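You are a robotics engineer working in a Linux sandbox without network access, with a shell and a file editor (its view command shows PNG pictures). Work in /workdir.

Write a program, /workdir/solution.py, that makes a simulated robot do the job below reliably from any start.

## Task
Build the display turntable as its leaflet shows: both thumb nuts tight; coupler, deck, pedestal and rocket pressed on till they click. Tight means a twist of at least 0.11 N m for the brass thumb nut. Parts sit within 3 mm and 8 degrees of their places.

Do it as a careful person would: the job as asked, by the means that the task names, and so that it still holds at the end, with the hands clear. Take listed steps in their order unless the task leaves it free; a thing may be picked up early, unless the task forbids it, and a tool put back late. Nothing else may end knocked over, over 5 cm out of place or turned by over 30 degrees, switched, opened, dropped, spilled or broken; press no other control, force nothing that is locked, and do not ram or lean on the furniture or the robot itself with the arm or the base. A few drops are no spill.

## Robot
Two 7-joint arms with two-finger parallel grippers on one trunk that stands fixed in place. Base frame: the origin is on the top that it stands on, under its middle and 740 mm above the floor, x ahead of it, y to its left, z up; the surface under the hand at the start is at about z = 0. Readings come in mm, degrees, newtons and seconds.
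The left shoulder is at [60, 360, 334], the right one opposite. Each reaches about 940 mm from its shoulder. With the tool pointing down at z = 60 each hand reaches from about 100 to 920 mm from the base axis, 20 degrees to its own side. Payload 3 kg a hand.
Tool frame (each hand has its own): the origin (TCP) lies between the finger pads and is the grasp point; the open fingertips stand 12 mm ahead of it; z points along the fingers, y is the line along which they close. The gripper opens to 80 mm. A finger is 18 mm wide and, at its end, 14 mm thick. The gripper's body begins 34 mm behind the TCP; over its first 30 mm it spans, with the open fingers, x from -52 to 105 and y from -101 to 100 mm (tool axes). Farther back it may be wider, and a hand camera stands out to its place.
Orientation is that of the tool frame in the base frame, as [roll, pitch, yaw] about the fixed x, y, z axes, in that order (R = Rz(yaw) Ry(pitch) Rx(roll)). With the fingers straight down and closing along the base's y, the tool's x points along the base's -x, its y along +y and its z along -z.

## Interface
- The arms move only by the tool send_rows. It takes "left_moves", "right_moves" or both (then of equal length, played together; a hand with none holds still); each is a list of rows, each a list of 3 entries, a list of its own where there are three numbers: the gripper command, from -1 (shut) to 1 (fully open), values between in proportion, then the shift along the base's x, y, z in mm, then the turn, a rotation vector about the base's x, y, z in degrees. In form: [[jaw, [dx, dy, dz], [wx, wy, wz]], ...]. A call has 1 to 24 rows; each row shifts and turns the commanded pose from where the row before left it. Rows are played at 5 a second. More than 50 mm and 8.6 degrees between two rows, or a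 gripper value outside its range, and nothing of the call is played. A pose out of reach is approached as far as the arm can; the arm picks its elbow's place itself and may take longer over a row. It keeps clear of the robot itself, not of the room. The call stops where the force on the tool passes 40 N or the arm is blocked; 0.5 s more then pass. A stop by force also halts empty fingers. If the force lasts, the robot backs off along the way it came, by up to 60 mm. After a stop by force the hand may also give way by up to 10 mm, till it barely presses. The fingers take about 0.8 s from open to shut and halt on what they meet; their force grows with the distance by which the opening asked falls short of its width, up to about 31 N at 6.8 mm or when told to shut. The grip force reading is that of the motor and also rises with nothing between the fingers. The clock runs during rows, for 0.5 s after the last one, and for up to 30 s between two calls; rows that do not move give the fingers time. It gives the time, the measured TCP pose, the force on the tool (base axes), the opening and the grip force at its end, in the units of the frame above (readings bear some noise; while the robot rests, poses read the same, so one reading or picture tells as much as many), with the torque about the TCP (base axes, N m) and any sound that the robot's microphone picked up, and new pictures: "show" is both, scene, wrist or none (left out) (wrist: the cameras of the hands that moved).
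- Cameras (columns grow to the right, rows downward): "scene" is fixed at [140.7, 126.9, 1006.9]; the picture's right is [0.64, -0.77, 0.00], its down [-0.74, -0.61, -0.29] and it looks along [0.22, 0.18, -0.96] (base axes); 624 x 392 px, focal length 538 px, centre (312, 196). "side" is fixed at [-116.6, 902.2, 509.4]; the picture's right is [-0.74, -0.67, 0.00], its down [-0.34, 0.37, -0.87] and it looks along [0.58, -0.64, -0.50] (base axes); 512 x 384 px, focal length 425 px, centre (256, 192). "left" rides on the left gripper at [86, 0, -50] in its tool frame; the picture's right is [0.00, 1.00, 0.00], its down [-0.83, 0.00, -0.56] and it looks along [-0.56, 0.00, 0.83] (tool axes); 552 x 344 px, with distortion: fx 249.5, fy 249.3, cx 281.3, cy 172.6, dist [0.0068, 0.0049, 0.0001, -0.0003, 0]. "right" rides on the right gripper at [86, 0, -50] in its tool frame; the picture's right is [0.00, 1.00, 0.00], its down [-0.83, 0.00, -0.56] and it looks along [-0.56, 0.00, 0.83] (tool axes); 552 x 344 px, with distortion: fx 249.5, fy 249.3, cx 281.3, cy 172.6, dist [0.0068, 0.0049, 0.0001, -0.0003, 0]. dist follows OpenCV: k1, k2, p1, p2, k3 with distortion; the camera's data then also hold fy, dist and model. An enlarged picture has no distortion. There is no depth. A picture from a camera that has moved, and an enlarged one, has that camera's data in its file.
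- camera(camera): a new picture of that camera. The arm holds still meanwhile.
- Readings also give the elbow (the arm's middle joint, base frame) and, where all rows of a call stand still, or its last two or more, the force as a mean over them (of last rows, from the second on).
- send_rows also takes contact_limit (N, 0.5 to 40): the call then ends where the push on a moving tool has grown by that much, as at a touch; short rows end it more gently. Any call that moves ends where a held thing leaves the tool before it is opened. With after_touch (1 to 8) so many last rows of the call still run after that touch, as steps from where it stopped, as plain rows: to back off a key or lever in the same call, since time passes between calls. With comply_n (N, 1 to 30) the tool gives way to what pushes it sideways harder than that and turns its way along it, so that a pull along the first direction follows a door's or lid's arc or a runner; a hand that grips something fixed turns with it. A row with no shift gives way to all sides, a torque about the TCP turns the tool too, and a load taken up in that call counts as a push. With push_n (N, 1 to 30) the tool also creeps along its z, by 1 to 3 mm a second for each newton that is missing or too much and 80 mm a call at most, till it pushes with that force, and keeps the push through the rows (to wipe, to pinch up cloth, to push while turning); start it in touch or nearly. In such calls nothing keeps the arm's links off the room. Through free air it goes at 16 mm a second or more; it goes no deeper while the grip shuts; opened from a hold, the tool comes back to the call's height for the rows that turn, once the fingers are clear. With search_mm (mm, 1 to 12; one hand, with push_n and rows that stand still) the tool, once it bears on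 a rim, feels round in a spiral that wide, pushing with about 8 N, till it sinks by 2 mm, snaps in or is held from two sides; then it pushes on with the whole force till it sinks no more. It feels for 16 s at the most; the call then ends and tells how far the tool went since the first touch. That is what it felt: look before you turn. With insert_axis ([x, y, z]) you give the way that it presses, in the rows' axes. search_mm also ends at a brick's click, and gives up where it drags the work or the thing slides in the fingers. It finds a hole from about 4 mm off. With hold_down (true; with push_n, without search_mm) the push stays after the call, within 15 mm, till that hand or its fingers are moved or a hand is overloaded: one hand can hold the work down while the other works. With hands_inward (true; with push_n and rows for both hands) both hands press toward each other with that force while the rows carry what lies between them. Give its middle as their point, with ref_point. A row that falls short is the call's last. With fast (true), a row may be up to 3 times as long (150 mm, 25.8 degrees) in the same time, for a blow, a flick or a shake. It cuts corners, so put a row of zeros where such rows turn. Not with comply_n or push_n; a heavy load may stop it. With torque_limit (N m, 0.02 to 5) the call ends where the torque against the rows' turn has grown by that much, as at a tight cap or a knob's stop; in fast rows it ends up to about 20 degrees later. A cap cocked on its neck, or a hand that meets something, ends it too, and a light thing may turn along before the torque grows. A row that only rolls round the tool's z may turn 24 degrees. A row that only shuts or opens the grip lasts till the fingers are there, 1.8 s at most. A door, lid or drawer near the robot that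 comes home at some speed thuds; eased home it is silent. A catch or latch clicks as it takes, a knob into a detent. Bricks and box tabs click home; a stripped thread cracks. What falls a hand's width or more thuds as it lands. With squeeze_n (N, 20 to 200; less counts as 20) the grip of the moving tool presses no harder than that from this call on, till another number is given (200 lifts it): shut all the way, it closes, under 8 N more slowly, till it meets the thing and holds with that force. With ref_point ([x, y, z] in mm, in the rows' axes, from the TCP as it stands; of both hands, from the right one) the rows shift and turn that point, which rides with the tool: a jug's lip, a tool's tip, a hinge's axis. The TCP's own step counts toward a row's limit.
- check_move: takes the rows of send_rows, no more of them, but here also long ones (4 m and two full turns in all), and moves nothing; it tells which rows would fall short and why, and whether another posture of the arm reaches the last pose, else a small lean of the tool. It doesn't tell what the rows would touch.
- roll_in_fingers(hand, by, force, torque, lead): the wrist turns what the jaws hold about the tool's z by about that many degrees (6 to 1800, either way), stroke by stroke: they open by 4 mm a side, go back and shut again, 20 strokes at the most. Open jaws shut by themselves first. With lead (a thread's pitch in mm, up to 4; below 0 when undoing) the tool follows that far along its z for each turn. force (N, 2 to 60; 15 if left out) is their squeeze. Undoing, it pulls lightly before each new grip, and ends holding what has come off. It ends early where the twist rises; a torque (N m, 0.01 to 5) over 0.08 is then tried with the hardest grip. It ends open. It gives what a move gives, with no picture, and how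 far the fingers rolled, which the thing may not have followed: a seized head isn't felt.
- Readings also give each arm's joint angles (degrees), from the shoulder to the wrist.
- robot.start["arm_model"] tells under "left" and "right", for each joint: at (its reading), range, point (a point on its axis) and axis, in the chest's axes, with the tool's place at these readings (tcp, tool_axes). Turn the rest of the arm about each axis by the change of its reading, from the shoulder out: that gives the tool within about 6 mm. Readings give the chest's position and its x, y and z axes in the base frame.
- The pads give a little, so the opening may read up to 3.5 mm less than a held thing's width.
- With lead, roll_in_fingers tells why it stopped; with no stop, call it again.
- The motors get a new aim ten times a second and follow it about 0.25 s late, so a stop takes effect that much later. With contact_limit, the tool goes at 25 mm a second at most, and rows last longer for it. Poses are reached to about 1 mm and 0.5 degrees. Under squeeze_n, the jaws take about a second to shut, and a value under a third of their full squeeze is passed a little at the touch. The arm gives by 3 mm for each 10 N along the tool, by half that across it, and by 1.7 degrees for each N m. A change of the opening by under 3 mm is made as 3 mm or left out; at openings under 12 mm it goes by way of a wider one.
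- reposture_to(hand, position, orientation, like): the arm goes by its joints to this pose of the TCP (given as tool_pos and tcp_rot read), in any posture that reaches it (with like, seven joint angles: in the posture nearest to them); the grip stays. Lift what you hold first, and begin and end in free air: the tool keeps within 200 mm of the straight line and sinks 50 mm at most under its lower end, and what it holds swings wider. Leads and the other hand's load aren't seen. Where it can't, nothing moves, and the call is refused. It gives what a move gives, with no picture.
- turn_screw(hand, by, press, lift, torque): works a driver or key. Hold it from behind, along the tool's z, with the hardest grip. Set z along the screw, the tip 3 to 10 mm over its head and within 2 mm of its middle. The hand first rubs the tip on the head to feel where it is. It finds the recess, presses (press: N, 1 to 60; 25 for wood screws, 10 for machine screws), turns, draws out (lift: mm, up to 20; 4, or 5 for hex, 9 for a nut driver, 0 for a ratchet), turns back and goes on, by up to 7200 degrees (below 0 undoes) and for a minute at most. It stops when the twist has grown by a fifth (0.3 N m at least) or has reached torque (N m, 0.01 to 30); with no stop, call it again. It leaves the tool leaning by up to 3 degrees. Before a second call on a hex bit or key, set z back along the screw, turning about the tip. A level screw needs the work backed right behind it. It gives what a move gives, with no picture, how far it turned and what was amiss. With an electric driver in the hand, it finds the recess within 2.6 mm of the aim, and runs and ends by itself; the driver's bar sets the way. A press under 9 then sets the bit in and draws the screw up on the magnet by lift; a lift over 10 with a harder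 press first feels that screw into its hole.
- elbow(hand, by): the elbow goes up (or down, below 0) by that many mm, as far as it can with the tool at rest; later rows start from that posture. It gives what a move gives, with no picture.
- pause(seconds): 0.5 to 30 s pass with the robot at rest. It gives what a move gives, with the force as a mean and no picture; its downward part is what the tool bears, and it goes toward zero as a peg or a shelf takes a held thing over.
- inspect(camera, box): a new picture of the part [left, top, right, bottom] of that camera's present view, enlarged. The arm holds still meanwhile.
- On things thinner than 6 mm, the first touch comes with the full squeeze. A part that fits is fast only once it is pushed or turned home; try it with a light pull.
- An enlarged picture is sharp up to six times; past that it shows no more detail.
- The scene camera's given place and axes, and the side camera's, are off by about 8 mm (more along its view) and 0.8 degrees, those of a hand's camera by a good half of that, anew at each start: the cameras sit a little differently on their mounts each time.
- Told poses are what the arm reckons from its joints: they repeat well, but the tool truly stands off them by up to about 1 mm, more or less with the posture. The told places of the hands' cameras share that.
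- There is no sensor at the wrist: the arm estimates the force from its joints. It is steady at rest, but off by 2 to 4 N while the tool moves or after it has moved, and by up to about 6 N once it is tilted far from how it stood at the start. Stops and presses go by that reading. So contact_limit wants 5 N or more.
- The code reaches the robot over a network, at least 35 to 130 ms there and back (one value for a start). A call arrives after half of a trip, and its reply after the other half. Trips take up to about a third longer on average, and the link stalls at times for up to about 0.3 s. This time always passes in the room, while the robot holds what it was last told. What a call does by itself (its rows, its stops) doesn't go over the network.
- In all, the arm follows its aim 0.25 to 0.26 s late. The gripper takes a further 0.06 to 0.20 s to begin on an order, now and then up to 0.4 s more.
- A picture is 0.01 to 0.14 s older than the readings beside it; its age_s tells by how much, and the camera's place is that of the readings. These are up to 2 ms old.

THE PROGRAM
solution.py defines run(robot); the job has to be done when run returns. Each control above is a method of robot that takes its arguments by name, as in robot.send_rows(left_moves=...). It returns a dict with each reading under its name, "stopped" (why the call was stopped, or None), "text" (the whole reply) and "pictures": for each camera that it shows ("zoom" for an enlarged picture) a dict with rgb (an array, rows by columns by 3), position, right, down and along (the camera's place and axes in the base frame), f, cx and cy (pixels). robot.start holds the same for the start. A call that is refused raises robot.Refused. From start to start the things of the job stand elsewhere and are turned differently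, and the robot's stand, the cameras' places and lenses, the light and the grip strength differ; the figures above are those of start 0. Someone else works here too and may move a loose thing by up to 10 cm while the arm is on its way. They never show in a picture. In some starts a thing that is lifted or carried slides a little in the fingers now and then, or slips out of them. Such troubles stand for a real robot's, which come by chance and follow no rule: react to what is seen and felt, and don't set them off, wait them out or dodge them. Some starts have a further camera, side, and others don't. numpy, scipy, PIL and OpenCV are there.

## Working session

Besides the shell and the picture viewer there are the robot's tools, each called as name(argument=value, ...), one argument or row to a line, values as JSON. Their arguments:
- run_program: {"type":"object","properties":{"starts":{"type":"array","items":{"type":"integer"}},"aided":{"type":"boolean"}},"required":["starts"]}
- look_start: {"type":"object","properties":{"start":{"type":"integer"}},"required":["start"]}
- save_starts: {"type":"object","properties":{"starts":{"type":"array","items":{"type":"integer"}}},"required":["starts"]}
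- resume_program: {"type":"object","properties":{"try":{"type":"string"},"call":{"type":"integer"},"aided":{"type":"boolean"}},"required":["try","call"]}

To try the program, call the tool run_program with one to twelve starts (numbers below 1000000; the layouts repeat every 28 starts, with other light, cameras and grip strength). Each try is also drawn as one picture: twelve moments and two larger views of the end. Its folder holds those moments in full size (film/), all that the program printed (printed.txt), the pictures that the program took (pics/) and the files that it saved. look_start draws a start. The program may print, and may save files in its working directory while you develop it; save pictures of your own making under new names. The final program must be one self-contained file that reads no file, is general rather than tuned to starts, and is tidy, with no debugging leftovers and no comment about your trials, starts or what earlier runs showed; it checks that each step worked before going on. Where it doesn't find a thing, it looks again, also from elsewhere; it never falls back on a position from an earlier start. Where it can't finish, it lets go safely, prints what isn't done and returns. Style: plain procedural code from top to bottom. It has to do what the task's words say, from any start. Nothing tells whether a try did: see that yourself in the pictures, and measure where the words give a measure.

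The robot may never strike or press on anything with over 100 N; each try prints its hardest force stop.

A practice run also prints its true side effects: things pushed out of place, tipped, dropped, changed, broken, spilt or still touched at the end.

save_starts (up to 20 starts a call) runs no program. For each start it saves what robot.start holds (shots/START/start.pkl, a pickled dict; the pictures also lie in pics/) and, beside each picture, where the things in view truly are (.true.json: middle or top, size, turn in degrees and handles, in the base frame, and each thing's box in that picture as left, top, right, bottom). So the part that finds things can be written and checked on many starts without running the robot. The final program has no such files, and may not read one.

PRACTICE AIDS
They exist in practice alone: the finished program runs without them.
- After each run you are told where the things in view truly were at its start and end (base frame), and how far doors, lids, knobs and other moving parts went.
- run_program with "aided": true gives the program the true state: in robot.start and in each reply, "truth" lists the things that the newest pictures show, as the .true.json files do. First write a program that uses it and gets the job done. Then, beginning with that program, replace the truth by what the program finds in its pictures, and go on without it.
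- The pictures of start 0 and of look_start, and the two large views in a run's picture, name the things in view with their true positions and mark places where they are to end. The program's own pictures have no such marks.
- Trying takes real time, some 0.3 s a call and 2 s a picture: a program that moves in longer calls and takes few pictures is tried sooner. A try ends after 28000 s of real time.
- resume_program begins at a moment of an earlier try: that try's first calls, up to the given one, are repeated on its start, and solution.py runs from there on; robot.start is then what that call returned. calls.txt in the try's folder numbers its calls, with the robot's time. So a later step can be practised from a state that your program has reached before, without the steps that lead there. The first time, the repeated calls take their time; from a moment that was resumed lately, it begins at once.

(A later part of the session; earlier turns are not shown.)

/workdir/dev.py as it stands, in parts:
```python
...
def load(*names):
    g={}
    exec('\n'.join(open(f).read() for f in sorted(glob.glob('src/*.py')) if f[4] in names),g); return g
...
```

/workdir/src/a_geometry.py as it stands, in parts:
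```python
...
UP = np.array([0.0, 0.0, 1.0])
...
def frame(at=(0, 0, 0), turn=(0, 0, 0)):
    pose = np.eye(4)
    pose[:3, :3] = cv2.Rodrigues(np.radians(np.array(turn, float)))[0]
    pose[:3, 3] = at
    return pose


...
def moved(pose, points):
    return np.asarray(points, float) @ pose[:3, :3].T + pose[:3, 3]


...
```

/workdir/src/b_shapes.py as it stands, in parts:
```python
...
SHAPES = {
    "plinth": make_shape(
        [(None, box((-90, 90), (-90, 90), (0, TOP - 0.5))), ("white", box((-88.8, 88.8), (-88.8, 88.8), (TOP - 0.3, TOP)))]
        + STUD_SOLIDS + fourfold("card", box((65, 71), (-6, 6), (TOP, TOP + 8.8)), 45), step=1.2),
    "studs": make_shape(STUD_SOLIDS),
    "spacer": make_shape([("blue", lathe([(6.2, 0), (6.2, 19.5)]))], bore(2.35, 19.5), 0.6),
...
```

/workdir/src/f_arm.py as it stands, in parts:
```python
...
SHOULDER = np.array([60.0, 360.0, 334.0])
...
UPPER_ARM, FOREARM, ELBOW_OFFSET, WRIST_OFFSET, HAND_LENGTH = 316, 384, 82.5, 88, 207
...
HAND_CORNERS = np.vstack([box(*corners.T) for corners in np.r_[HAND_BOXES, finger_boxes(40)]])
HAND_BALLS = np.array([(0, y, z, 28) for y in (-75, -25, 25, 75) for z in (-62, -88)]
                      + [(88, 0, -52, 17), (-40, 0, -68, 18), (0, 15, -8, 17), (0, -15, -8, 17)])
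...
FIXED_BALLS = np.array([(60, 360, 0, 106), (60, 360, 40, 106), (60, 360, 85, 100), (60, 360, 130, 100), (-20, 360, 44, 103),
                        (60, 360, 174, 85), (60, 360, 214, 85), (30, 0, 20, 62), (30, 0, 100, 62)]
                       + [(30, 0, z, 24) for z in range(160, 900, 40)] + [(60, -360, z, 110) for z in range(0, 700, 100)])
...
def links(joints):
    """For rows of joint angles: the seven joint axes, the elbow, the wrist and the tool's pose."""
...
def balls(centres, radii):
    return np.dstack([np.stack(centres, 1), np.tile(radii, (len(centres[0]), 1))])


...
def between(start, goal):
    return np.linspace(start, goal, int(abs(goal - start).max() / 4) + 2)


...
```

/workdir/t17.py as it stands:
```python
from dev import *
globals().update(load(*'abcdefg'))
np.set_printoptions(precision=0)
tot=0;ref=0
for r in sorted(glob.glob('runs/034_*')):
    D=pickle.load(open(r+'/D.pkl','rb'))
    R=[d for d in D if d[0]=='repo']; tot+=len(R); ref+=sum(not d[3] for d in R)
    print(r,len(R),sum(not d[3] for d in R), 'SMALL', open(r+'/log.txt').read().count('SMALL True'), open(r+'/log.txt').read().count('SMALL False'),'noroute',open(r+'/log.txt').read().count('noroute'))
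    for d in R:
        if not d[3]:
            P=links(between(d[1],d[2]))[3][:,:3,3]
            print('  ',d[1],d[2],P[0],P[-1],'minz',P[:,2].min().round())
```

```bash
cd /workdir && export OMP_NUM_THREADS=1 OPENBLAS_NUM_THREADS=1 && python t17.py 2>&1 | cut -c1-170; grep -h REF runs/034_*/log.txt | sed 's/.*refused: //' | sort | uniq -c; grep -h -i "refus" runs/033_*/log.txt | sort | uniq -c | head
```

```text
runs/034_start56 231 12 SMALL 0 6 noroute 3
   [101.  -2. -66. 161.  84. -25. -67.] [  83.   -8.  -54.  164.  161.  -22. -109.] [443. 289. 178.] [233. 291. 120.] minz 120.0
   [ 87.  -7. -56. 164. 145. -23. -99.] [  83.   -8.  -54.  164.  161.  -22. -109.] [270. 315. 122.] [233. 291. 120.] minz 120.0
   [ -69.   14.   97.  160.  -33.   25. -126.] [ -48.  -43.   62.  166. -101.  -24.  -45.] [365. 147. 120.] [361. 242. 175.] minz 110.0
   [-62.  -5.  85. 162. -57.   9. -98.] [-59. -15.  80. 163. -67.   0. -86.] [398. 188. 113.] [401. 202. 121.] minz 113.0
   [  74.   27.  -50.  121.    5.  134. -157.] [ 117.   51.  -93.  172.   79.  107. -181.] [305. 226. 292.] [200. 211. 120.] minz 120.0
   [ 108.   41.  -85.  162.   63.  108. -174.] [ 117.   51.  -93.  172.   79.  107. -181.] [186. 199. 137.] [200. 211. 120.] minz 120.0
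   [ -47.  -12.   80.  160.   31.   25. -125.] [ -83.  -11.   64.  163.  -65.    2. -101.] [392. 200. 120.] [435. 450. 138.] minz 120.0
   [ -77.  -12.   67.  163.  -47.    6. -107.] [ -83.  -11.   64.  163.  -65.    2. -101.] [453. 419. 141.] [435. 450. 138.] minz 138.0
   [ -50.   72.   78.  145.  -50.  144. -137.] [ -82.   94.   95.  164.  -65.  148. -153.] [270. 351. 179.] [238. 396. 175.] minz 173.0
   [ -72.   86.   89.  158.  -60.  146. -148.] [ -82.   94.   95.  164.  -65.  148. -153.] [246. 384. 173.] [238. 396. 175.] minz 173.0
   [ -54.  -10.   66.  163. -155.  -23.  -34.] [ -70.  -31.   72.  167.  -45.   23. -116.] [242. 289. 120.] [404. 463. 163.] minz 113.0
   [ -59.  -16.   67.  164. -123.  -10.  -58.] [ -61.  -19.   68.  165. -108.   -4.  -69.] [327. 275. 113.] [370. 295. 118.] minz 113.0
runs/034_start58 230 12 SMALL 0 6 noroute 1
   [ 23. -13. -28. 165.  73.   5. -24.] [ 31. -23. -64. 170. 133. -28. 107.] [431. 435. 166.] [175. 498. 120.] minz 120.0
   [ 29. -21. -59. 169. 127. -24.  89.] [ 31. -23. -64. 170. 133. -28. 107.] [208. 518. 122.] [175. 498. 120.] minz 120.0
   [ -69.   15.   71.  166. -118.  127. -124.] [ -47.   95.   84.  165. -111.  147. -197.] [414. 537. 299.] [319. 237. 120.] minz 120.0
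   [ -69.   15.   71.  166. -118.  127. -124.] [ -64.   31.   74.  165. -117.  131. -139.] [414. 537. 299.] [418. 483. 239.] minz 239.0
   [-85.  23.  94. 160. 113.  28. -43.] [-84.  59.  96. 164. 154. -20. -61.] [421. 196. 146.] [230. 175. 175.] minz 133.0
   [-85.  50.  97. 164. 141.  -8. -52.] [-84.  59.  96. 164. 154. -20. -61.] [291. 185. 144.] [230. 175. 175.] minz 144.0
   [-11.   2. -45. 156.   4.  23.  30.] [ -95.  -15.   61.  167. -111.  -15.  111.] [281. 698. 121.] [329. 450. 120.] minz 120.0
   [-79. -12.  41. 166. -90.  -8.  95.] [ -95.  -15.   61.  167. -111.  -15.  111.] [376. 494. 146.] [329. 450. 120.] minz 120.0
   [114.  23. -80. 155. -22.  21. -71.] [ 43. -87. -79. 165. -79.  90.  59.] [439. 200. 120.] [338. 479. 175.] minz 109.0
   [ 51. -69. -78. 164. -69.  77.  41.] [ 43. -87. -79. 165. -79.  90.  59.] [345. 435. 161.] [338. 479. 175.] minz 161.0
   [ -32.   -6.   34.  166.   13.   18. -174.] [  46.  -26.  -57.  172.  120.  -17. -149.] [408. 368. 115.] [275. 442. 120.] minz 115.0
   [  36.  -24.  -45.  172.  101.  -13. -149.] [  46.  -26.  -57.  172.  120.  -17. -149.] [329. 469. 145.] [275. 442. 120.] minz 120.0
runs/034_start61 225 8 SMALL 2 3 noroute 0
   [-61.   4.  64. 164. 155. -30. -12.] [-93. -14.  54. 167.  98.  30.  -4.] [211. 415. 120.] [306. 585. 122.] minz 103.0
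   [ -15.   39.   84.  161.  -31.   83. -148.] [ -12.   -2.   78.  162.  -21.   92. -162.] [ 74. 208. 120.] [181. 287. 177.] minz 120.0
   [ 41. -19. -29. 169.  98.  10.  67.] [143. -14. -60. 166. 149. -23.  79.] [390. 302. 155.] [120. 187. 120.] minz 117.0
   [129. -15. -56. 167. 140. -19.  80.] [143. -14. -60. 166. 149. -23.  79.] [166. 176. 117.] [120. 187. 120.] minz 117.0
   [104.  -6. -39. 166.  27. -21. -65.] [ 138.   53.  -62.  165.   48.   -5. -125.] [303.  -8. 201.] [382. 146. 120.] minz 81.0
   [ 131.   39.  -60.  166.   31.   -8. -100.] [ 138.   53.  -62.  165.   48.   -5. -125.] [348. 124.  85.] [382. 146. 120.] minz 85.0
   [-28. -10.  -0. 171.  -0.  20. 104.] [ 84. -13. -41. 170. 156. -22.  11.] [342. 510. 120.] [193. 276. 120.] minz 118.0
   [ 72. -13. -36. 170. 138. -17.  23.] [ 84. -13. -41. 170. 156. -22.  11.] [255. 300. 119.] [193. 276. 120.] minz 118.0
runs/034_start62 223 11 SMALL 1 5 noroute 0
   [ 83.  48. -47. 159. 151. -22. -27.] [ 45. -40. -73. 160. 161. -27. -61.] [267. 477. 121.] [291. 399. 175.] minz 114.0
   [ 57.   3. -52. 160. 153. -25. -40.] [ 58. -11. -64. 160. 158. -26. -50.] [263. 425. 121.] [270. 413. 133.] minz 121.0
   [ 32.  -2.   1. 160.  -0.  22. -61.] [ 69.  11. -16. 148. 158. -30. -45.] [376. 151. 120.] [273. 208. 120.] minz 120.0
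   [   9.  -81.   71.  172.   68.   99. -187.] [ -55.  -45.   65.  167.  -47.   38. -158.] [121. 144. 175.] [400. 471. 250.] minz 175.0
   [ -44.  -48.   64.  168.  -33.   48. -160.] [ -55.  -45.   65.  167.  -47.   38. -158.] [379. 439. 262.] [400. 471. 250.] minz 250.0
   [-105.  -18.   96.  141.   -2.   60.  -41.] [ 60. -22. -65. 170. 133. -28. -77.] [435. 477. 175.] [228. 429. 120.] minz 120.0
   [ 42. -21. -48. 166. 122. -19. -76.] [ 60. -22. -65. 170. 133. -28. -77.] [317. 459. 146.] [228. 429. 120.] minz 120.0
   [  30.   -7.  -21.  154.  108.   13. -196.] [  28.  -11.  -39.  168.  161.  -21. -201.] [487. 326. 181.] [215. 415. 120.] minz 119.0
   [  35.  -11.  -38.  166.  138.  -13. -187.] [  28.  -11.  -39.  168.  161.  -21. -201.] [290. 433. 121.] [215. 415. 120.] minz 118.0
   [  71.  -20.  -81.  162.  -45.   29. -181.] [  79.  -40.  -87.  165. -113.   37.   -8.] [413. 357. 121.] [419. 300. 129.] minz 121.0
   [  73.  -26.  -82.  163.  -70.   30. -113.] [ 75. -30. -84. 163. -79.  33. -94.] [409. 336. 122.] [409. 331. 122.] minz 122.0
     43 it found no way there; nothing moved
     25 TROUBLE reposture_to was refused: it found no way there; nothing moved
```

```bash
cd /workdir && export OMP_NUM_THREADS=1 OPENBLAS_NUM_THREADS=1 && cat > t18.py <<'EOF'
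from dev import *
globals().update(load(*'abcdefg'))
np.set_printoptions(precision=0)
R=[];W=[]
for r in sorted(glob.glob('runs/034_*')):
    D=pickle.load(open(r+'/D.pkl','rb'))
    R+=[d for d in D if d[0]=='repo']; W+=[d for d in D if d[0]=='rows']
def parts(joints):
    axes, elbow, wrist, tool = links(joints)
    _, swing, upper, hinge, fore, pitch, z = axes.transpose(1, 0, 2)
    flange = tool[:, :3, 3] - HAND_LENGTH * z
    shoulder = balls([SHOULDER + 35 * swing - 70 * UP] + [SHOULDER + d * swing for d in (-65, 0, 65)]
                     + [SHOULDER + d * upper for d in (70, 130, 190)], [77] * 7)
    lower_arm = balls([elbow + d * hinge for d in (-55, 55)] + [wrist - d * fore for d in (310, 260, 210)], [55] * 5)
    wr = balls([wrist - d * fore - 80 * pitch for d in (160, 110, 60)] + [wrist + d * pitch for d in (-75, -30, 15)]
                  + [flange + d * z for d in (-35, 15, 65)], [30, 30, 30, 36, 36, 70, 36, 36, 36])
    hand = balls([tool[:, :3] @ np.r_[ball[:3], 1] for ball in HAND_BALLS], HAND_BALLS[:, 3])
    def gaps(a, b):
        g=(norm(a[:, :, None, :3] - b[:, None, :, :3], axis=3) - a[:, :, None, 3] - b[:, None, :, 3]); return g.min((1, 2)), [np.unravel_index(x.argmin(),x.shape) for x in g]
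    far=np.hstack([wr,hand])
    return gaps(far,shoulder),gaps(far,FIXED_BALLS[None]),gaps(lower_arm,FIXED_BALLS[None]), norm(wrist-SHOULDER,axis=1)
if __name__=='__main__':
    G=np.array([d[2] for d in R]); ok=np.array([d[3] for d in R]); E=np.array([d[4] for d in R])
    dq=abs(E-G).max(1); print('accepted',ok.sum(),'dq>3',(ok&(dq>3)).sum(),'dq>10',(ok&(dq>10)).sum())
    (a,ia),(b,ib),(c,ic),dw=parts(G)
    m=np.minimum(a,b)
    for i in np.argsort(m)[:130]:
        print('ok ' if ok[i] else 'REF', f'{dq[i]*ok[i]:4.0f}',G[i],f'sh {a[i]:.0f} {int(ia[i][0])},{int(ia[i][1])} fix {b[i]:.0f} {int(ib[i][0])},{int(ib[i][1])} w {dw[i]:.0f}')
    print('----')
    for i in np.argsort(m)[130:]:
        if not ok[i] or dq[i]>6: print('ok ' if ok[i] else 'REF', f'{dq[i]*ok[i]:4.0f}',G[i],f'sh {a[i]:.0f} {int(ia[i][0])},{int(ia[i][1])} fix {b[i]:.0f} {int(ib[i][0])},{int(ib[i][1])} w {dw[i]:.0f}')
EOF
python t18.py | cut -c1-120
```

```text
accepted 866 dq>3 288 dq>10 16
REF    0 [ 138.   53.  -62.  165.   48.   -5. -125.] sh 53 5,3 fix -0 0,12 w 266
REF    0 [ 138.   53.  -62.  165.   48.   -5. -125.] sh 53 5,3 fix -0 0,12 w 266
ok     5 [-57.   3.  59. 163. 156. -30. -13.] sh 38 7,1 fix 0 15,3 w 273
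ok     3 [ -63.  -10.   45.  166. -161.  -22. -149.] sh 17 7,1 fix 1 15,3 w 256
REF    0 [ 43. -87. -79. 165. -79.  90.  59.] sh 2 2,3 fix 114 17,6 w 262
REF    0 [ 43. -87. -79. 165. -79.  90.  59.] sh 2 2,3 fix 114 17,6 w 262
ok     2 [-10. -52.  74. 162.  62.  59.  63.] sh 61 5,1 fix 2 0,17 w 281
REF    0 [ 84. -13. -41. 170. 156. -22.  11.] sh 2 7,3 fix 17 18,3 w 235
REF    0 [ 84. -13. -41. 170. 156. -22.  11.] sh 2 7,3 fix 17 18,3 w 235
REF    0 [ 117.   51.  -93.  172.   79.  107. -181.] sh 3 5,3 fix 4 9,3 w 225
REF    0 [ 117.   51.  -93.  172.   79.  107. -181.] sh 3 5,3 fix 4 9,3 w 225
ok     1 [  23.  -37.  -68.  171.  -57.   56. -177.] sh 3 2,3 fix 96 15,3 w 228
ok     0 [118.  53. -98. 172.  76.  54.  -9.] sh 3 5,3 fix 84 5,6 w 224
ok    12 [ 130.   39.  -56.  165.   43.   -9. -110.] sh 53 5,0 fix 3 0,13 w 263
REF    0 [  28.  -11.  -39.  168.  161.  -21. -201.] sh 14 7,3 fix 3 9,3 w 247
REF    0 [  28.  -11.  -39.  168.  161.  -21. -201.] sh 14 7,3 fix 3 9,3 w 247
ok     2 [131. -11. -56. 153. -16.  35. 111.] sh 136 5,3 fix 4 3,15 w 332
ok     0 [-14.  12.  93. 158. 151. -25. 115.] sh 50 7,1 fix 4 5,13 w 301
REF    0 [ 31. -23. -64. 170. 133. -28. 107.] sh 5 7,3 fix 19 9,3 w 234
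REF    0 [ 31. -23. -64. 170. 133. -28. 107.] sh 5 7,3 fix 19 9,3 w 234
ok     3 [ 119.  -15.  -45.  158.    7.   35. -105.] sh 110 5,3 fix 5 3,15 w 303
REF    0 [ 60. -22. -65. 170. 133. -28. -77.] sh 7 7,3 fix 19 17,3 w 237
REF    0 [ 60. -22. -65. 170. 133. -28. -77.] sh 7 7,3 fix 19 17,3 w 237
REF    0 [ -48.  -43.   62.  166. -101.  -24.  -45.] sh 7 2,1 fix 116 3,6 w 255
ok     5 [ -92.  -79.   89.  171.   87.   79. -113.] sh 7 5,1 fix 89 5,6 w 230
REF    0 [  79.  -40.  -87.  165. -113.   37.   -8.] sh 7 2,3 fix 87 3,6 w 264
ok     5 [-140.  -66.   83.  171.   64.   93.  -29.] sh 8 5,1 fix 31 17,6 w 228
ok     6 [-124.  -87.   77.  171.   76.   89.  -53.] sh 8 5,1 fix 79 17,6 w 227
ok     3 [ -44.  -12.   34.  170. -161.  -21.  -29.] sh 8 7,1 fix 9 18,3 w 235
ok     2 [ 80.  50. -89. 172.  44.  41. -93.] sh 8 5,3 fix 76 9,3 w 226
ok     2 [-18.  30. -55. 162.  62. 111.  11.] sh 40 16,0 fix 8 15,3 w 282
REF    0 [ -47.   95.   84.  165. -111.  147. -197.] sh 8 2,1 fix 63 1,6 w 263
ok     6 [  -5.  -94.   79.  171.   79.   96. -109.] sh 9 5,1 fix 22 1,14 w 229
REF    0 [ 75. -30. -84. 163. -79.  33. -94.] sh 9 1,3 fix 105 3,6 w 273
REF    0 [  46.  -26.  -57.  172.  120.  -17. -149.] sh 10 6,3 fix 46 17,3 w 225
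REF    0 [  46.  -26.  -57.  172.  120.  -17. -149.] sh 10 6,3 fix 46 17,3 w 225
ok     7 [   7.  -87.   73.  171.   70.  105. -189.] sh 10 5,1 fix 21 3,15 w 227
ok     3 [  30.  -17.   48.  162.    4.   84. -193.] sh 84 18,1 fix 10 3,14 w 278
ok     6 [ -22.  -78.   70.  172.   67.   96. -185.] sh 10 5,1 fix 33 0,16 w 226
ok     1 [ 51. -10. -71. 162. 156. -23.  99.] sh 11 10,0 fix 18 9,3 w 282
ok     3 [ -10.  -25.   72.  168. -128.  -31. -137.] sh 22 7,1 fix 11 15,3 w 248
ok     8 [ 148.   -5.  -68.  163. -102.   48.  -25.] sh 11 1,3 fix 13 5,13 w 273
ok     4 [-105.   64.   77.  158.  147.  -28.  -77.] sh 62 7,1 fix 12 15,3 w 303
ok     2 [ 72. -34. -81. 166. -62.  38. -57.] sh 12 2,3 fix 110 3,6 w 258
REF    0 [143. -14. -60. 166. 149. -23.  79.] sh 12 7,3 fix 26 5,13 w 256
REF    0 [143. -14. -60. 166. 149. -23.  79.] sh 12 7,3 fix 26 5,13 w 256
ok     4 [121. -38. -61. 167. -71.  43.  91.] sh 12 2,3 fix 51 10,12 w 251
ok     2 [-17. -52.  78. 165.  76.  43. -29.] sh 42 5,1 fix 12 0,16 w 264
ok     6 [ 71.  19. -56. 159. 154. -24. -38.] sh 19 16,0 fix 13 15,3 w 296
ok     5 [ 52. -74. -79. 164. -72.  82.  43.] sh 13 1,3 fix 112 17,6 w 269
ok     4 [ 77.  34. -52. 159. 153. -23. -33.] sh 25 16,0 fix 13 15,3 w 298
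ok     2 [ 72. -13. -36. 170. 139. -17.  21.] sh 14 6,3 fix 40 15,3 w 235
ok     1 [  74.  -14.   -2.  158.    4.   50. -169.] sh 153 0,5 fix 14 3,15 w 302
ok     3 [ -22.  -23.   35.  168.  -66.    2. -115.] sh 14 2,1 fix 97 3,6 w 244
ok     1 [-107.  -10.   44.  167. -160.  -22.  -49.] sh 14 7,1 fix 28 18,3 w 252
ok     7 [-128.  -80.   71.  171.   67.   98. -189.] sh 14 5,1 fix 83 9,6 w 231
ok     3 [ 27. -25. -91. 159. 156. -28.  91.] sh 14 10,0 fix 15 9,3 w 298
REF    0 [ 58. -11. -64. 160. 158. -26. -50.] sh 14 16,0 fix 28 15,3 w 293
ok     2 [ -13.   19.   81.  162.  -26.   88. -155.] sh 69 1,1 fix 14 19,3 w 281
REF    0 [ -55.  -45.   65.  167.  -47.   38. -158.] sh 14 2,1 fix 112 3,6 w 250
REF    0 [ -55.  -45.   65.  167.  -47.   38. -158.] sh 14 2,1 fix 112 3,6 w 250
ok     2 [ 131.  -38.  -84.  164.  -66.   42. -177.] sh 15 2,3 fix 70 15,8 w 268
ok     2 [  74.  -28.  -83.  163.  -72.   32. -112.] sh 15 1,3 fix 112 3,6 w 274
REF    0 [-59. -15.  80. 163. -67.   0. -86.] sh 15 1,1 fix 102 3,6 w 274
ok     3 [  7. -17.  34. 169. -66.  -5. -83.] sh 15 2,1 fix 89 3,6 w 244
ok     4 [ 100.  -65.  -75.  165.  -69.   69. -113.] sh 15 2,3 fix 135 2,6 w 265
ok     5 [113. -20. -36. 168. -88.  58. -37.] sh 21 2,3 fix 15 6,13 w 249
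ok     5 [  90.  -17.  -41.  171.  128.  -12. -137.] sh 15 6,3 fix 33 17,3 w 232
ok     6 [ 85.  50. -50. 158. 156. -21. -33.] sh 35 16,0 fix 15 16,3 w 304
REF    0 [-84.  59.  96. 164. 154. -20. -61.] sh 15 6,1 fix 38 16,6 w 270
REF    0 [-84.  59.  96. 164. 154. -20. -61.] sh 15 6,1 fix 38 16,6 w 270
ok     3 [128. -14. -56. 167. 142. -19.  77.] sh 15 6,3 fix 56 5,13 w 254
REF    0 [ 45. -40. -73. 160. 161. -27. -61.] sh 15 16,0 fix 39 16,6 w 290
ok     1 [ 11. -58.  64. 171.  78.  86.  35.] sh 15 5,1 fix 30 17,12 w 229
ok     0 [   0.  -76.   70.  171.   51.   90. -183.] sh 15 5,1 fix 35 2,15 w 229
ok     0 [  90.   39.  -89.  170.  132.   74. -141.] sh 15 5,3 fix 77 5,6 w 235
ok     2 [ -13.    8.   80.  162.  -24.   90. -159.] sh 68 18,1 fix 16 19,3 w 280
ok     2 [ 30. -21. -60. 170. 125. -24.  91.] sh 16 6,3 fix 63 18,3 w 237
ok     8 [ 64.   4. -60. 160. 156. -25. -44.] sh 16 16,0 fix 19 15,3 w 295
ok     4 [ 66. -32. -45. 172. -64.  83. -21.] sh 16 2,3 fix 53 9,6 w 224
ok     5 [-124.  -32.   44.  171.   40.   89.    3.] sh 16 17,1 fix 25 15,6 w 227
ok     6 [-133.  -71.   68.  171.   62.  104.   -5.] sh 16 5,1 fix 50 15,6 w 230
REF    0 [ -61.  -19.   68.  165. -108.   -4.  -69.] sh 17 1,1 fix 105 3,6 w 265
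REF    0 [  83.   -8.  -54.  164.  161.  -22. -109.] sh 17 16,0 fix 24 15,3 w 269
REF    0 [  83.   -8.  -54.  164.  161.  -22. -109.] sh 17 16,0 fix 24 15,3 w 269
REF    0 [ -95.  -15.   61.  167. -111.  -15.  111.] sh 17 2,1 fix 73 17,3 w 254
REF    0 [ -95.  -15.   61.  167. -111.  -15.  111.] sh 17 2,1 fix 73 17,3 w 254
ok     1 [ -24.  -47.  -58.  172.  -52.   51. -145.] sh 17 2,3 fix 118 3,6 w 224
ok     2 [ -98.  -16.   77.  162. -143.  -26.   43.] sh 35 7,1 fix 18 9,3 w 279
ok     4 [121.  24. -50. 166.  38. -13. -95.] sh 58 5,3 fix 18 0,14 w 260
REF    0 [ -64.   31.   74.  165. -117.  131. -139.] sh 18 2,1 fix 65 3,6 w 261
ok     9 [ -98.    0.   59.  163.  -91.   17. -152.] sh 18 1,1 fix 90 3,6 w 273
ok     7 [-144.    7.   67.  163.  -97.   -0. -152.] sh 18 1,1 fix 89 3,6 w 276
ok     3 [  32.  -23.  -79.  164.  131.  -30. -125.] sh 38 17,0 fix 18 17,3 w 270
REF    0 [ -82.   94.   95.  164.  -65.  148. -153.] sh 18 1,1 fix 22 15,6 w 272
REF    0 [ -82.   94.   95.  164.  -65.  148. -153.] sh 18 1,1 fix 22 15,6 w 272
ok     2 [-81. -50.  61. 172.  56.  54.  35.] sh 19 5,1 fix 102 15,6 w 227
ok     5 [ 97.   8. -60. 163. -87. -12.  67.] sh 19 1,3 fix 79 9,8 w 273
ok     2 [ -15.   37.   85.  162.  -29.   82. -149.] sh 67 1,1 fix 19 6,11 w 283
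ok     3 [   0.  -69.  -77.  163.  -71.   74. -153.] sh 19 1,3 fix 138 2,6 w 275
ok     4 [-88.   4.  56. 162. 141. -28. -29.] sh 66 16,1 fix 19 15,3 w 283
ok     2 [-22.  15.  44. 166. -89.  -5.  51.] sh 19 1,1 fix 53 3,6 w 258
ok     5 [113.  -9. -47. 166. 162. -22.  -1.] sh 19 7,3 fix 37 18,3 w 260
REF    0 [ -83.  -11.   64.  163.  -65.    2. -101.] sh 19 1,1 fix 108 3,6 w 273
REF    0 [ -83.  -11.   64.  163.  -65.    2. -101.] sh 19 1,1 fix 108 3,6 w 273
ok     1 [ -2. -33.  67. 160.  45.  44. 103.] sh 79 5,1 fix 19 0,17 w 292
REF    0 [ -70.  -31.   72.  167.  -45.   23. -116.] sh 19 2,1 fix 104 3,6 w 254
ok     1 [   4.  -29.  -78.  166.  -57.   34. -149.] sh 20 2,3 fix 114 3,6 w 259
ok     1 [104.  -9. -55. 164. 160. -22.  39.] sh 20 7,3 fix 40 18,3 w 267
ok     1 [  95.  -30.  -20.  171.  -26.   52. -205.] sh 74 5,3 fix 20 17,10 w 232
ok     5 [ -74.   20.   75.  166. -122.  131. -126.] sh 20 2,1 fix 72 3,6 w 258
ok     0 [-105.  -30.   48.  165. -161.  -29. -141.] sh 20 7,1 fix 27 15,6 w 264
ok     5 [ -81.  -53.   65.  171.   59.   58. -193.] sh 20 5,1 fix 118 5,6 w 232
ok     4 [114. -15. -51. 167. 135. -14.  76.] sh 20 6,3 fix 76 18,3 w 252
ok     1 [ 65.   8.   5. 136.  24.  81.  19.] sh 224 0,6 fix 21 17,12 w 418
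ok     3 [ -6.  38.  76. 146. -40.  89.  19.] sh 124 1,1 fix 22 10,8 w 370
ok     5 [130.  -9. -64. 163. -21.  23.  15.] sh 78 5,3 fix 22 9,8 w 277
ok     2 [  73.  -26.  -83.  163.  -65.   31. -129.] sh 22 1,3 fix 119 3,6 w 276
ok     1 [  -9.  -71.   69.  171.   35.   81. -179.] sh 23 5,1 fix 43 1,15 w 232
ok     3 [ 136.  -30.  -80.  165.  -58.   35. -109.] sh 23 2,3 fix 38 15,8 w 265
ok     1 [ -53.  -10.   65.  163. -156.  -23.  -33.] sh 23 7,1 fix 48 18,3 w 275
ok     1 [   9.   11.   64.  151.  157.  -26. -145.] sh 99 7,1 fix 23 5,13 w 344
ok     2 [ -14.   29.   83.  162.  -28.   85. -151.] sh 67 1,1 fix 24 19,3 w 283
ok     0 [ 73. -14.  -0. 162.  -0.  33. 103.] sh 135 5,2 fix 24 3,15 w 282
ok     5 [ -29.  -34.   55.  171.   60.   94. -169.] sh 24 5,1 fix 31 9,6 w 229
ok     3 [  23.   -8.  -59.  163.  162.  -22. -117.] sh 25 7,3 fix 25 17,3 w 275
ok     5 [-83. -12.  46. 165. -95.  -9.  99.] sh 25 1,1 fix 97 3,6 w 263
ok     4 [ -14.   -8.   86.  158. -160.  -24. -193.] sh 44 7,1 fix 25 17,3 w 302
ok     8 [ -4. -31. -49. 164. 152. -13.  -9.] sh 25 6,3 fix 98 16,6 w 270
ok     3 [112. -44. -55. 172. -49.  49.  63.] sh 25 2,3 fix 35 9,11 w 225
----
REF    0 [ -12.   -2.   78.  162.  -21.   92. -162.] sh 60 18,1 fix 25 19,3 w 279
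ok     9 [ -12.   36.   38.  163. -103.  -26. -189.] sh 47 1,1 fix 33 19,8 w 274
ok    13 [  28.  -10.  -35.  165.  148.  -13. -200.] sh 36 6,3 fix 43 9,3 w 266
ok    10 [  60.  -13.  -81.  160.  149.  -25. -185.] sh 40 7,3 fix 52 9,3 w 290
ok     6 [-116.  -17.   64.  168.   39.   25. -193.] sh 40 5,1 fix 110 5,6 w 249
REF    0 [-93. -14.  54. 167.  98.  30.  -4.] sh 41 5,1 fix 105 5,6 w 250
ok     6 [ 100.   42.  -76.  151.   50.  118. -171.] sh 50 9,0 fix 65 9,6 w 339
ok     6 [ 70. -88. -87. 158. -57.  87.  95.] sh 51 1,3 fix 132 15,6 w 303
ok    11 [114.  -6. -49. 166.  31. -22. -69.] sh 58 5,3 fix 53 3,13 w 258
ok     6 [ 90.   7. -50. 166.  44. -10. -52.] sh 55 5,3 fix 95 5,6 w 258
ok     8 [  82.   -9.  -96.  156.  158.  -24. -117.] sh 58 7,3 fix 57 17,3 w 313
ok     8 [ -36.  -21.  -31.  165. -153.   -6.  -53.] sh 58 6,3 fix 114 7,6 w 262
ok    12 [  57.    3.  -10.  152.  -96.  -22. -125.] sh 82 0,5 fix 60 15,11 w 334
ok    16 [  -8.    1.   -4.  160.    8.   73. -177.] sh 127 18,0 fix 60 20,3 w 291
ok     7 [  96.    9.  -70.  153. -159.  -25. -181.] sh 80 17,0 fix 61 17,3 w 331
ok    23 [  6.  -2.   4. 160. -73.  42. -33.] sh 62 0,5 fix 123 3,6 w 294
ok     7 [-141.  -97.   81.  161.   84.  100. -125.] sh 64 5,1 fix 145 9,6 w 288
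ok     7 [ 98.  -3. -64. 161.  99. -24. -75.] sh 67 5,3 fix 132 17,3 w 284
ok     9 [  29.   -9.  -30.  161.  135.   -4. -199.] sh 69 6,3 fix 94 10,3 w 285
REF    0 [ 69.  11. -16. 148. 158. -30. -45.] sh 87 16,0 fix 70 15,3 w 356
ok     8 [ 81.  10. -25. 149. 158. -28. -53.] sh 80 16,0 fix 71 15,3 w 354
ok     6 [ 36.  -3. -41. 156. -73.   3. -15.] sh 75 0,5 fix 150 3,6 w 315
ok     6 [-136.   53.   54.  146. -161.  -25.   47.] sh 106 10,1 fix 75 10,3 w 368
ok     8 [ 93.  -2. -58. 160.  85. -24. -68.] sh 77 5,3 fix 139 5,6 w 290
ok    11 [-10.  -2. -20. 154. -79.   3.   3.] sh 77 0,5 fix 157 3,6 w 323
ok     6 [ -2.  -4.   2. 153. -72.   2. -22.] sh 84 0,5 fix 170 3,6 w 328
ok    11 [  -8.    3.   33.  159.   24.   71. -169.] sh 121 5,1 fix 84 9,3 w 300
ok     7 [ 60. -13. -69. 161. -14. -12. -44.] sh 84 5,3 fix 162 5,6 w 288
ok    10 [ 41.   0.  -3. 152. -75.  27. -72.] sh 85 0,5 fix 167 3,6 w 334
ok     8 [  16.    0.   -6.  151. -109.  -15.  -21.] sh 91 0,5 fix 175 2,6 w 340
ok     6 [-86.  -5.  38. 163.   8.  21. -73.] sh 98 5,1 fix 143 5,6 w 277
ok     7 [-10.   2.   7. 157. 133. -16. -85.] sh 132 6,2 fix 100 17,3 w 307
ok    10 [ 63.   1. -27. 148. -68.  44.  -4.] sh 105 0,5 fix 197 2,6 w 360
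ok     9 [ 71.  23. -32. 151. 127. -10. -29.] sh 128 6,3 fix 105 16,3 w 339
ok     6 [  37.   -4.   17.  132.  -31.   69. -129.] sh 179 0,6 fix 109 0,19 w 441
ok     6 [ 87. -42. -91. 146. 154.  -2. -33.] sh 109 6,3 fix 187 6,6 w 369
ok    10 [ 116.  -18.  -95.  144. -162.  -14.  -65.] sh 111 6,3 fix 197 16,6 w 377
ok     7 [  45.   -6.   -0.  152.  157.  -24. -121.] sh 133 17,0 fix 111 17,3 w 337
ok     6 [  33.   -5.   -9.  164.   -2.   21. -105.] sh 118 5,3 fix 138 5,6 w 270
ok     9 [-52.  -4.  19. 150. -36.  50. -45.] sh 128 0,5 fix 214 9,3 w 349
ok     9 [ -36.    2.   45.  156.   -3.   23. -137.] sh 129 5,1 fix 180 5,6 w 314
ok     8 [-36.  -4.  24. 160.  -0. -16. -27.] sh 130 5,1 fix 165 5,6 w 294
ok     8 [  12.    3.   39.  146.  -31.   83. -197.] sh 146 0,5 fix 132 1,16 w 368
ok     8 [-19.   2. -37. 156.   3.  23.  31.] sh 133 5,3 fix 181 5,6 w 317
ok    14 [-23.  -1. -30. 157. -12.  18.  41.] sh 135 5,3 fix 178 5,6 w 308
ok     7 [  21.   -5.    1.  161.   17.   37. -153.] sh 138 5,2 fix 156 5,6 w 289
ok     9 [ -0.  -2.  -9. 160.  -1.  22. -29.] sh 140 5,3 fix 159 5,6 w 292
ok     8 [ 41.  -2.  -7. 160.  -1.  22. -61.] sh 141 5,3 fix 158 5,6 w 291
ok     9 [-50.  -1.  10. 159.   1.  22.  87.] sh 146 0,5 fix 161 5,6 w 295
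ok    13 [-61.   2.  11. 152. -16.  45. -43.] sh 146 0,5 fix 189 9,3 w 335
ok     7 [ 61.   8. -12. 151. 123. -18. -49.] sh 151 16,0 fix 150 16,3 w 342
ok     6 [ -78.   20.    7.  142.  -33.  -13. -122.] sh 154 0,6 fix 228 2,6 w 389
ok    10 [ 44.   2.  -5. 156.  53.   5. -56.] sh 156 5,3 fix 164 5,6 w 314
ok    12 [ 60.  -1. -55. 146. 111.   0. -75.] sh 156 5,3 fix 230 5,6 w 366
ok    18 [ -56.    1.  -12.  156.    1.   23. -105.] sh 157 0,5 fix 180 5,6 w 316
ok    11 [ 10.   3.  22. 154.  -2.  24. -97.] sh 158 0,5 fix 190 5,6 w 325
ok    13 [  9.   2.  -5. 154.   0.  23. 103.] sh 161 0,5 fix 188 5,6 w 324
ok     8 [-21.   2.  24. 151.  94.  -8. -31.] sh 161 5,1 fix 196 5,6 w 342
ok    15 [ 32.   2. -10. 154.   1.  23. -85.] sh 162 0,5 fix 188 5,6 w 324
ok     7 [ 17.   1.  29. 142.  83.  55.  24.] sh 202 5,1 fix 202 15,8 w 388
```

```bash
cd /workdir && export OMP_NUM_THREADS=1 OPENBLAS_NUM_THREADS=1 && cat > t19.py <<'EOF'
from t18 import *
import json
print(len(W))
d=np.array([abs(w[2]-w[4]).max() for w in W]); b=np.array([abs(w[1]-w[6]).max() for w in W]); ok=np.array([w[3] and w[5] for w in W])
print('pred err pct',np.percentile(d,[50,80,95,100]),'back',np.percentile(b,[50,80,95,100]),'ok',ok.mean())
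for w,x,y,o in zip(W,d,b,ok):
    if x>8 or y>8 or not o: print(w[3],w[5],w[1],w[2],w[4],w[6])
for f in sorted(glob.glob('shots/2/pics/*.true.json')):
    print([(t['centre'],t['yaw']) for t in json.load(open(f))['things'] if 'leaflet' in t['name']])
D=pickle.load(open('runs/034_start58/D.pkl','rb'))
L=moved(frame((584,320,0),(0,0,-90)),SHAPES['leaflet'].skin); T=cKDTree(L)
out=[]
for k,x in enumerate(D):
    if x[0]=='repo' and x[3]:
        Q=between(x[1],x[4]); ax,el,wr,tool=links(Q)
        h=min(T.query(moved(t,HAND_CORNERS))[0].min() for t in tool)
        out.append((h,T.query(el)[0].min(),T.query(wr)[0].min(),k))
for o in sorted(out)[:5]: print(np.array(o),D[o[3]][1],D[o[3]][4])
print(np.array(sorted(out,key=lambda o:o[1])[:2]),np.array(sorted(out,key=lambda o:o[2])[:2]))
EOF
python t19.py | cut -c1-200; grep -h leaflets runs/034_*/log.txt; ls runs/034_start58
```

```text
73
pred err pct [ 1.  3. 10. 35.] back [ 1.  2. 13. 76.] ok 1.0
True True [  99.  -61.  -74.  165.  -66.   66. -115.] [ 108.  -54.  -92.  164.  -81.   55. -108.] [ 104.  -19.  -81.  168.  -52.   25. -125.] [  86.  -41.  -60.  168.  -50.   48. -126.]
True True [103. -49. -71. 164. -59.  56.  41.] [117. -37. -92. 163. -71.  40.  47.] [116. -59. -94. 161. -83.  60.  52.] [108. -63. -76. 162. -68.  68.  46.]
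True True [ 87. -41. -89. 146. 149.  -2. -27.] [ 101.  -41. -108.  146.  145.    9.  -28.] [ 102.  -37. -108.  148.  139.   11.  -20.] [ 86. -38. -86. 148. 140.  -0. -14.]
True True [-140.  -90.   80.  161.   81.   94. -124.] [-139.  -89.   95.  161.   95.   88. -124.] [-140.  -80.   95.  161.   91.   80. -125.] [-138.  -82.   80.  161.   78.   86. -123.]
True True [-102.  -23.   62.  158.   34.   39. -142.] [-146.   -2.  101.  161.    7.   17. -122.] [-153.   -6.  111.  160.   18.   19. -130.] [-164.   29.  111.  157.  -42.   42.  -87.]
True True [ -3. -32. -48. 165. 146. -13.  -1.] [ 10. -14. -62. 167. 141.   7.   4.] [ -6. -10. -42. 169. 134.  11.  17.] [  1. -36. -45. 169. 127. -15.  23.]
True True [-26.  87.  92. 144. -57.  85.  97.] [-25.  88.  81. 143. -66.  79.  95.] [-24.  80.  80. 144. -61.  72.  92.] [-27.  79.  91. 144. -53.  79.  94.]
True True [ -2. -33.  67. 160.  46.  44. 102.] [-29. -16.  96. 161.  43.  23. 105.] [-28. -21.  97. 160.  52.  27.  99.] [ -4. -34.  68. 160.  48.  45. 101.]
[([584.0, 320.0, 133.0], -90.0)]
[([584.0, 320.0, 133.0], -90.0)]
[([584.0, 320.0, 133.0], -90.0)]
[([584.0, 320.0, 133.0], -90.0)]
[ 15. 644. 264.  60.] [ 11.   2. -17. 148. -81.  27. -76.] [   3.    3.   22.  158.   24.   72. -170.]
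[ 16. 598. 259.  59.] [  10.   14.  -47.  144. -159.  -29.   10.] [ 11.   2. -17. 148. -81.  27. -76.]
[ 22. 592. 207. 141.] [ 23.  13.  -6. 129.  32.  81.  24.] [-11.   2. -45. 156.   4.  23.  30.]
[ 23. 628. 262.  22.] [  14.    6.    4.  148.   81.    4. -108.] [  17.   -4.    7.  160.   16.   38. -157.]
[ 24. 557. 224. 124.] [-85.  50.  97. 164. 141.  -8. -52.] [-33.  13.  53. 128. 134.  45. -42.]
[[304. 298. 527. 108.]
 [218. 312. 403. 110.]] [[ 29. 549. 168.  68.]
 [ 29. 548. 182.  67.]]
leaflets [array([634.15, 270.13,   0.  ,  -0.  ,  -0.  , -90.23])]
leaflets [array([584.17, 312.99,   0.  ,  -0.  ,   0.  , -90.39])]
leaflets [array([584.29, 120.99,  -0.  ,   0.  ,   0.  , -89.73])]
leaflets [array([583.96, 119.02,   0.  ,   0.  ,   0.  , -89.95])]
D.pkl
calls.txt
dbg_0007_fingers.jpg
dbg_0029_plinth.jpg
dbg_0033_fingers.jpg
film
film.png
log.txt
pics
printed.txt
solution.py
```

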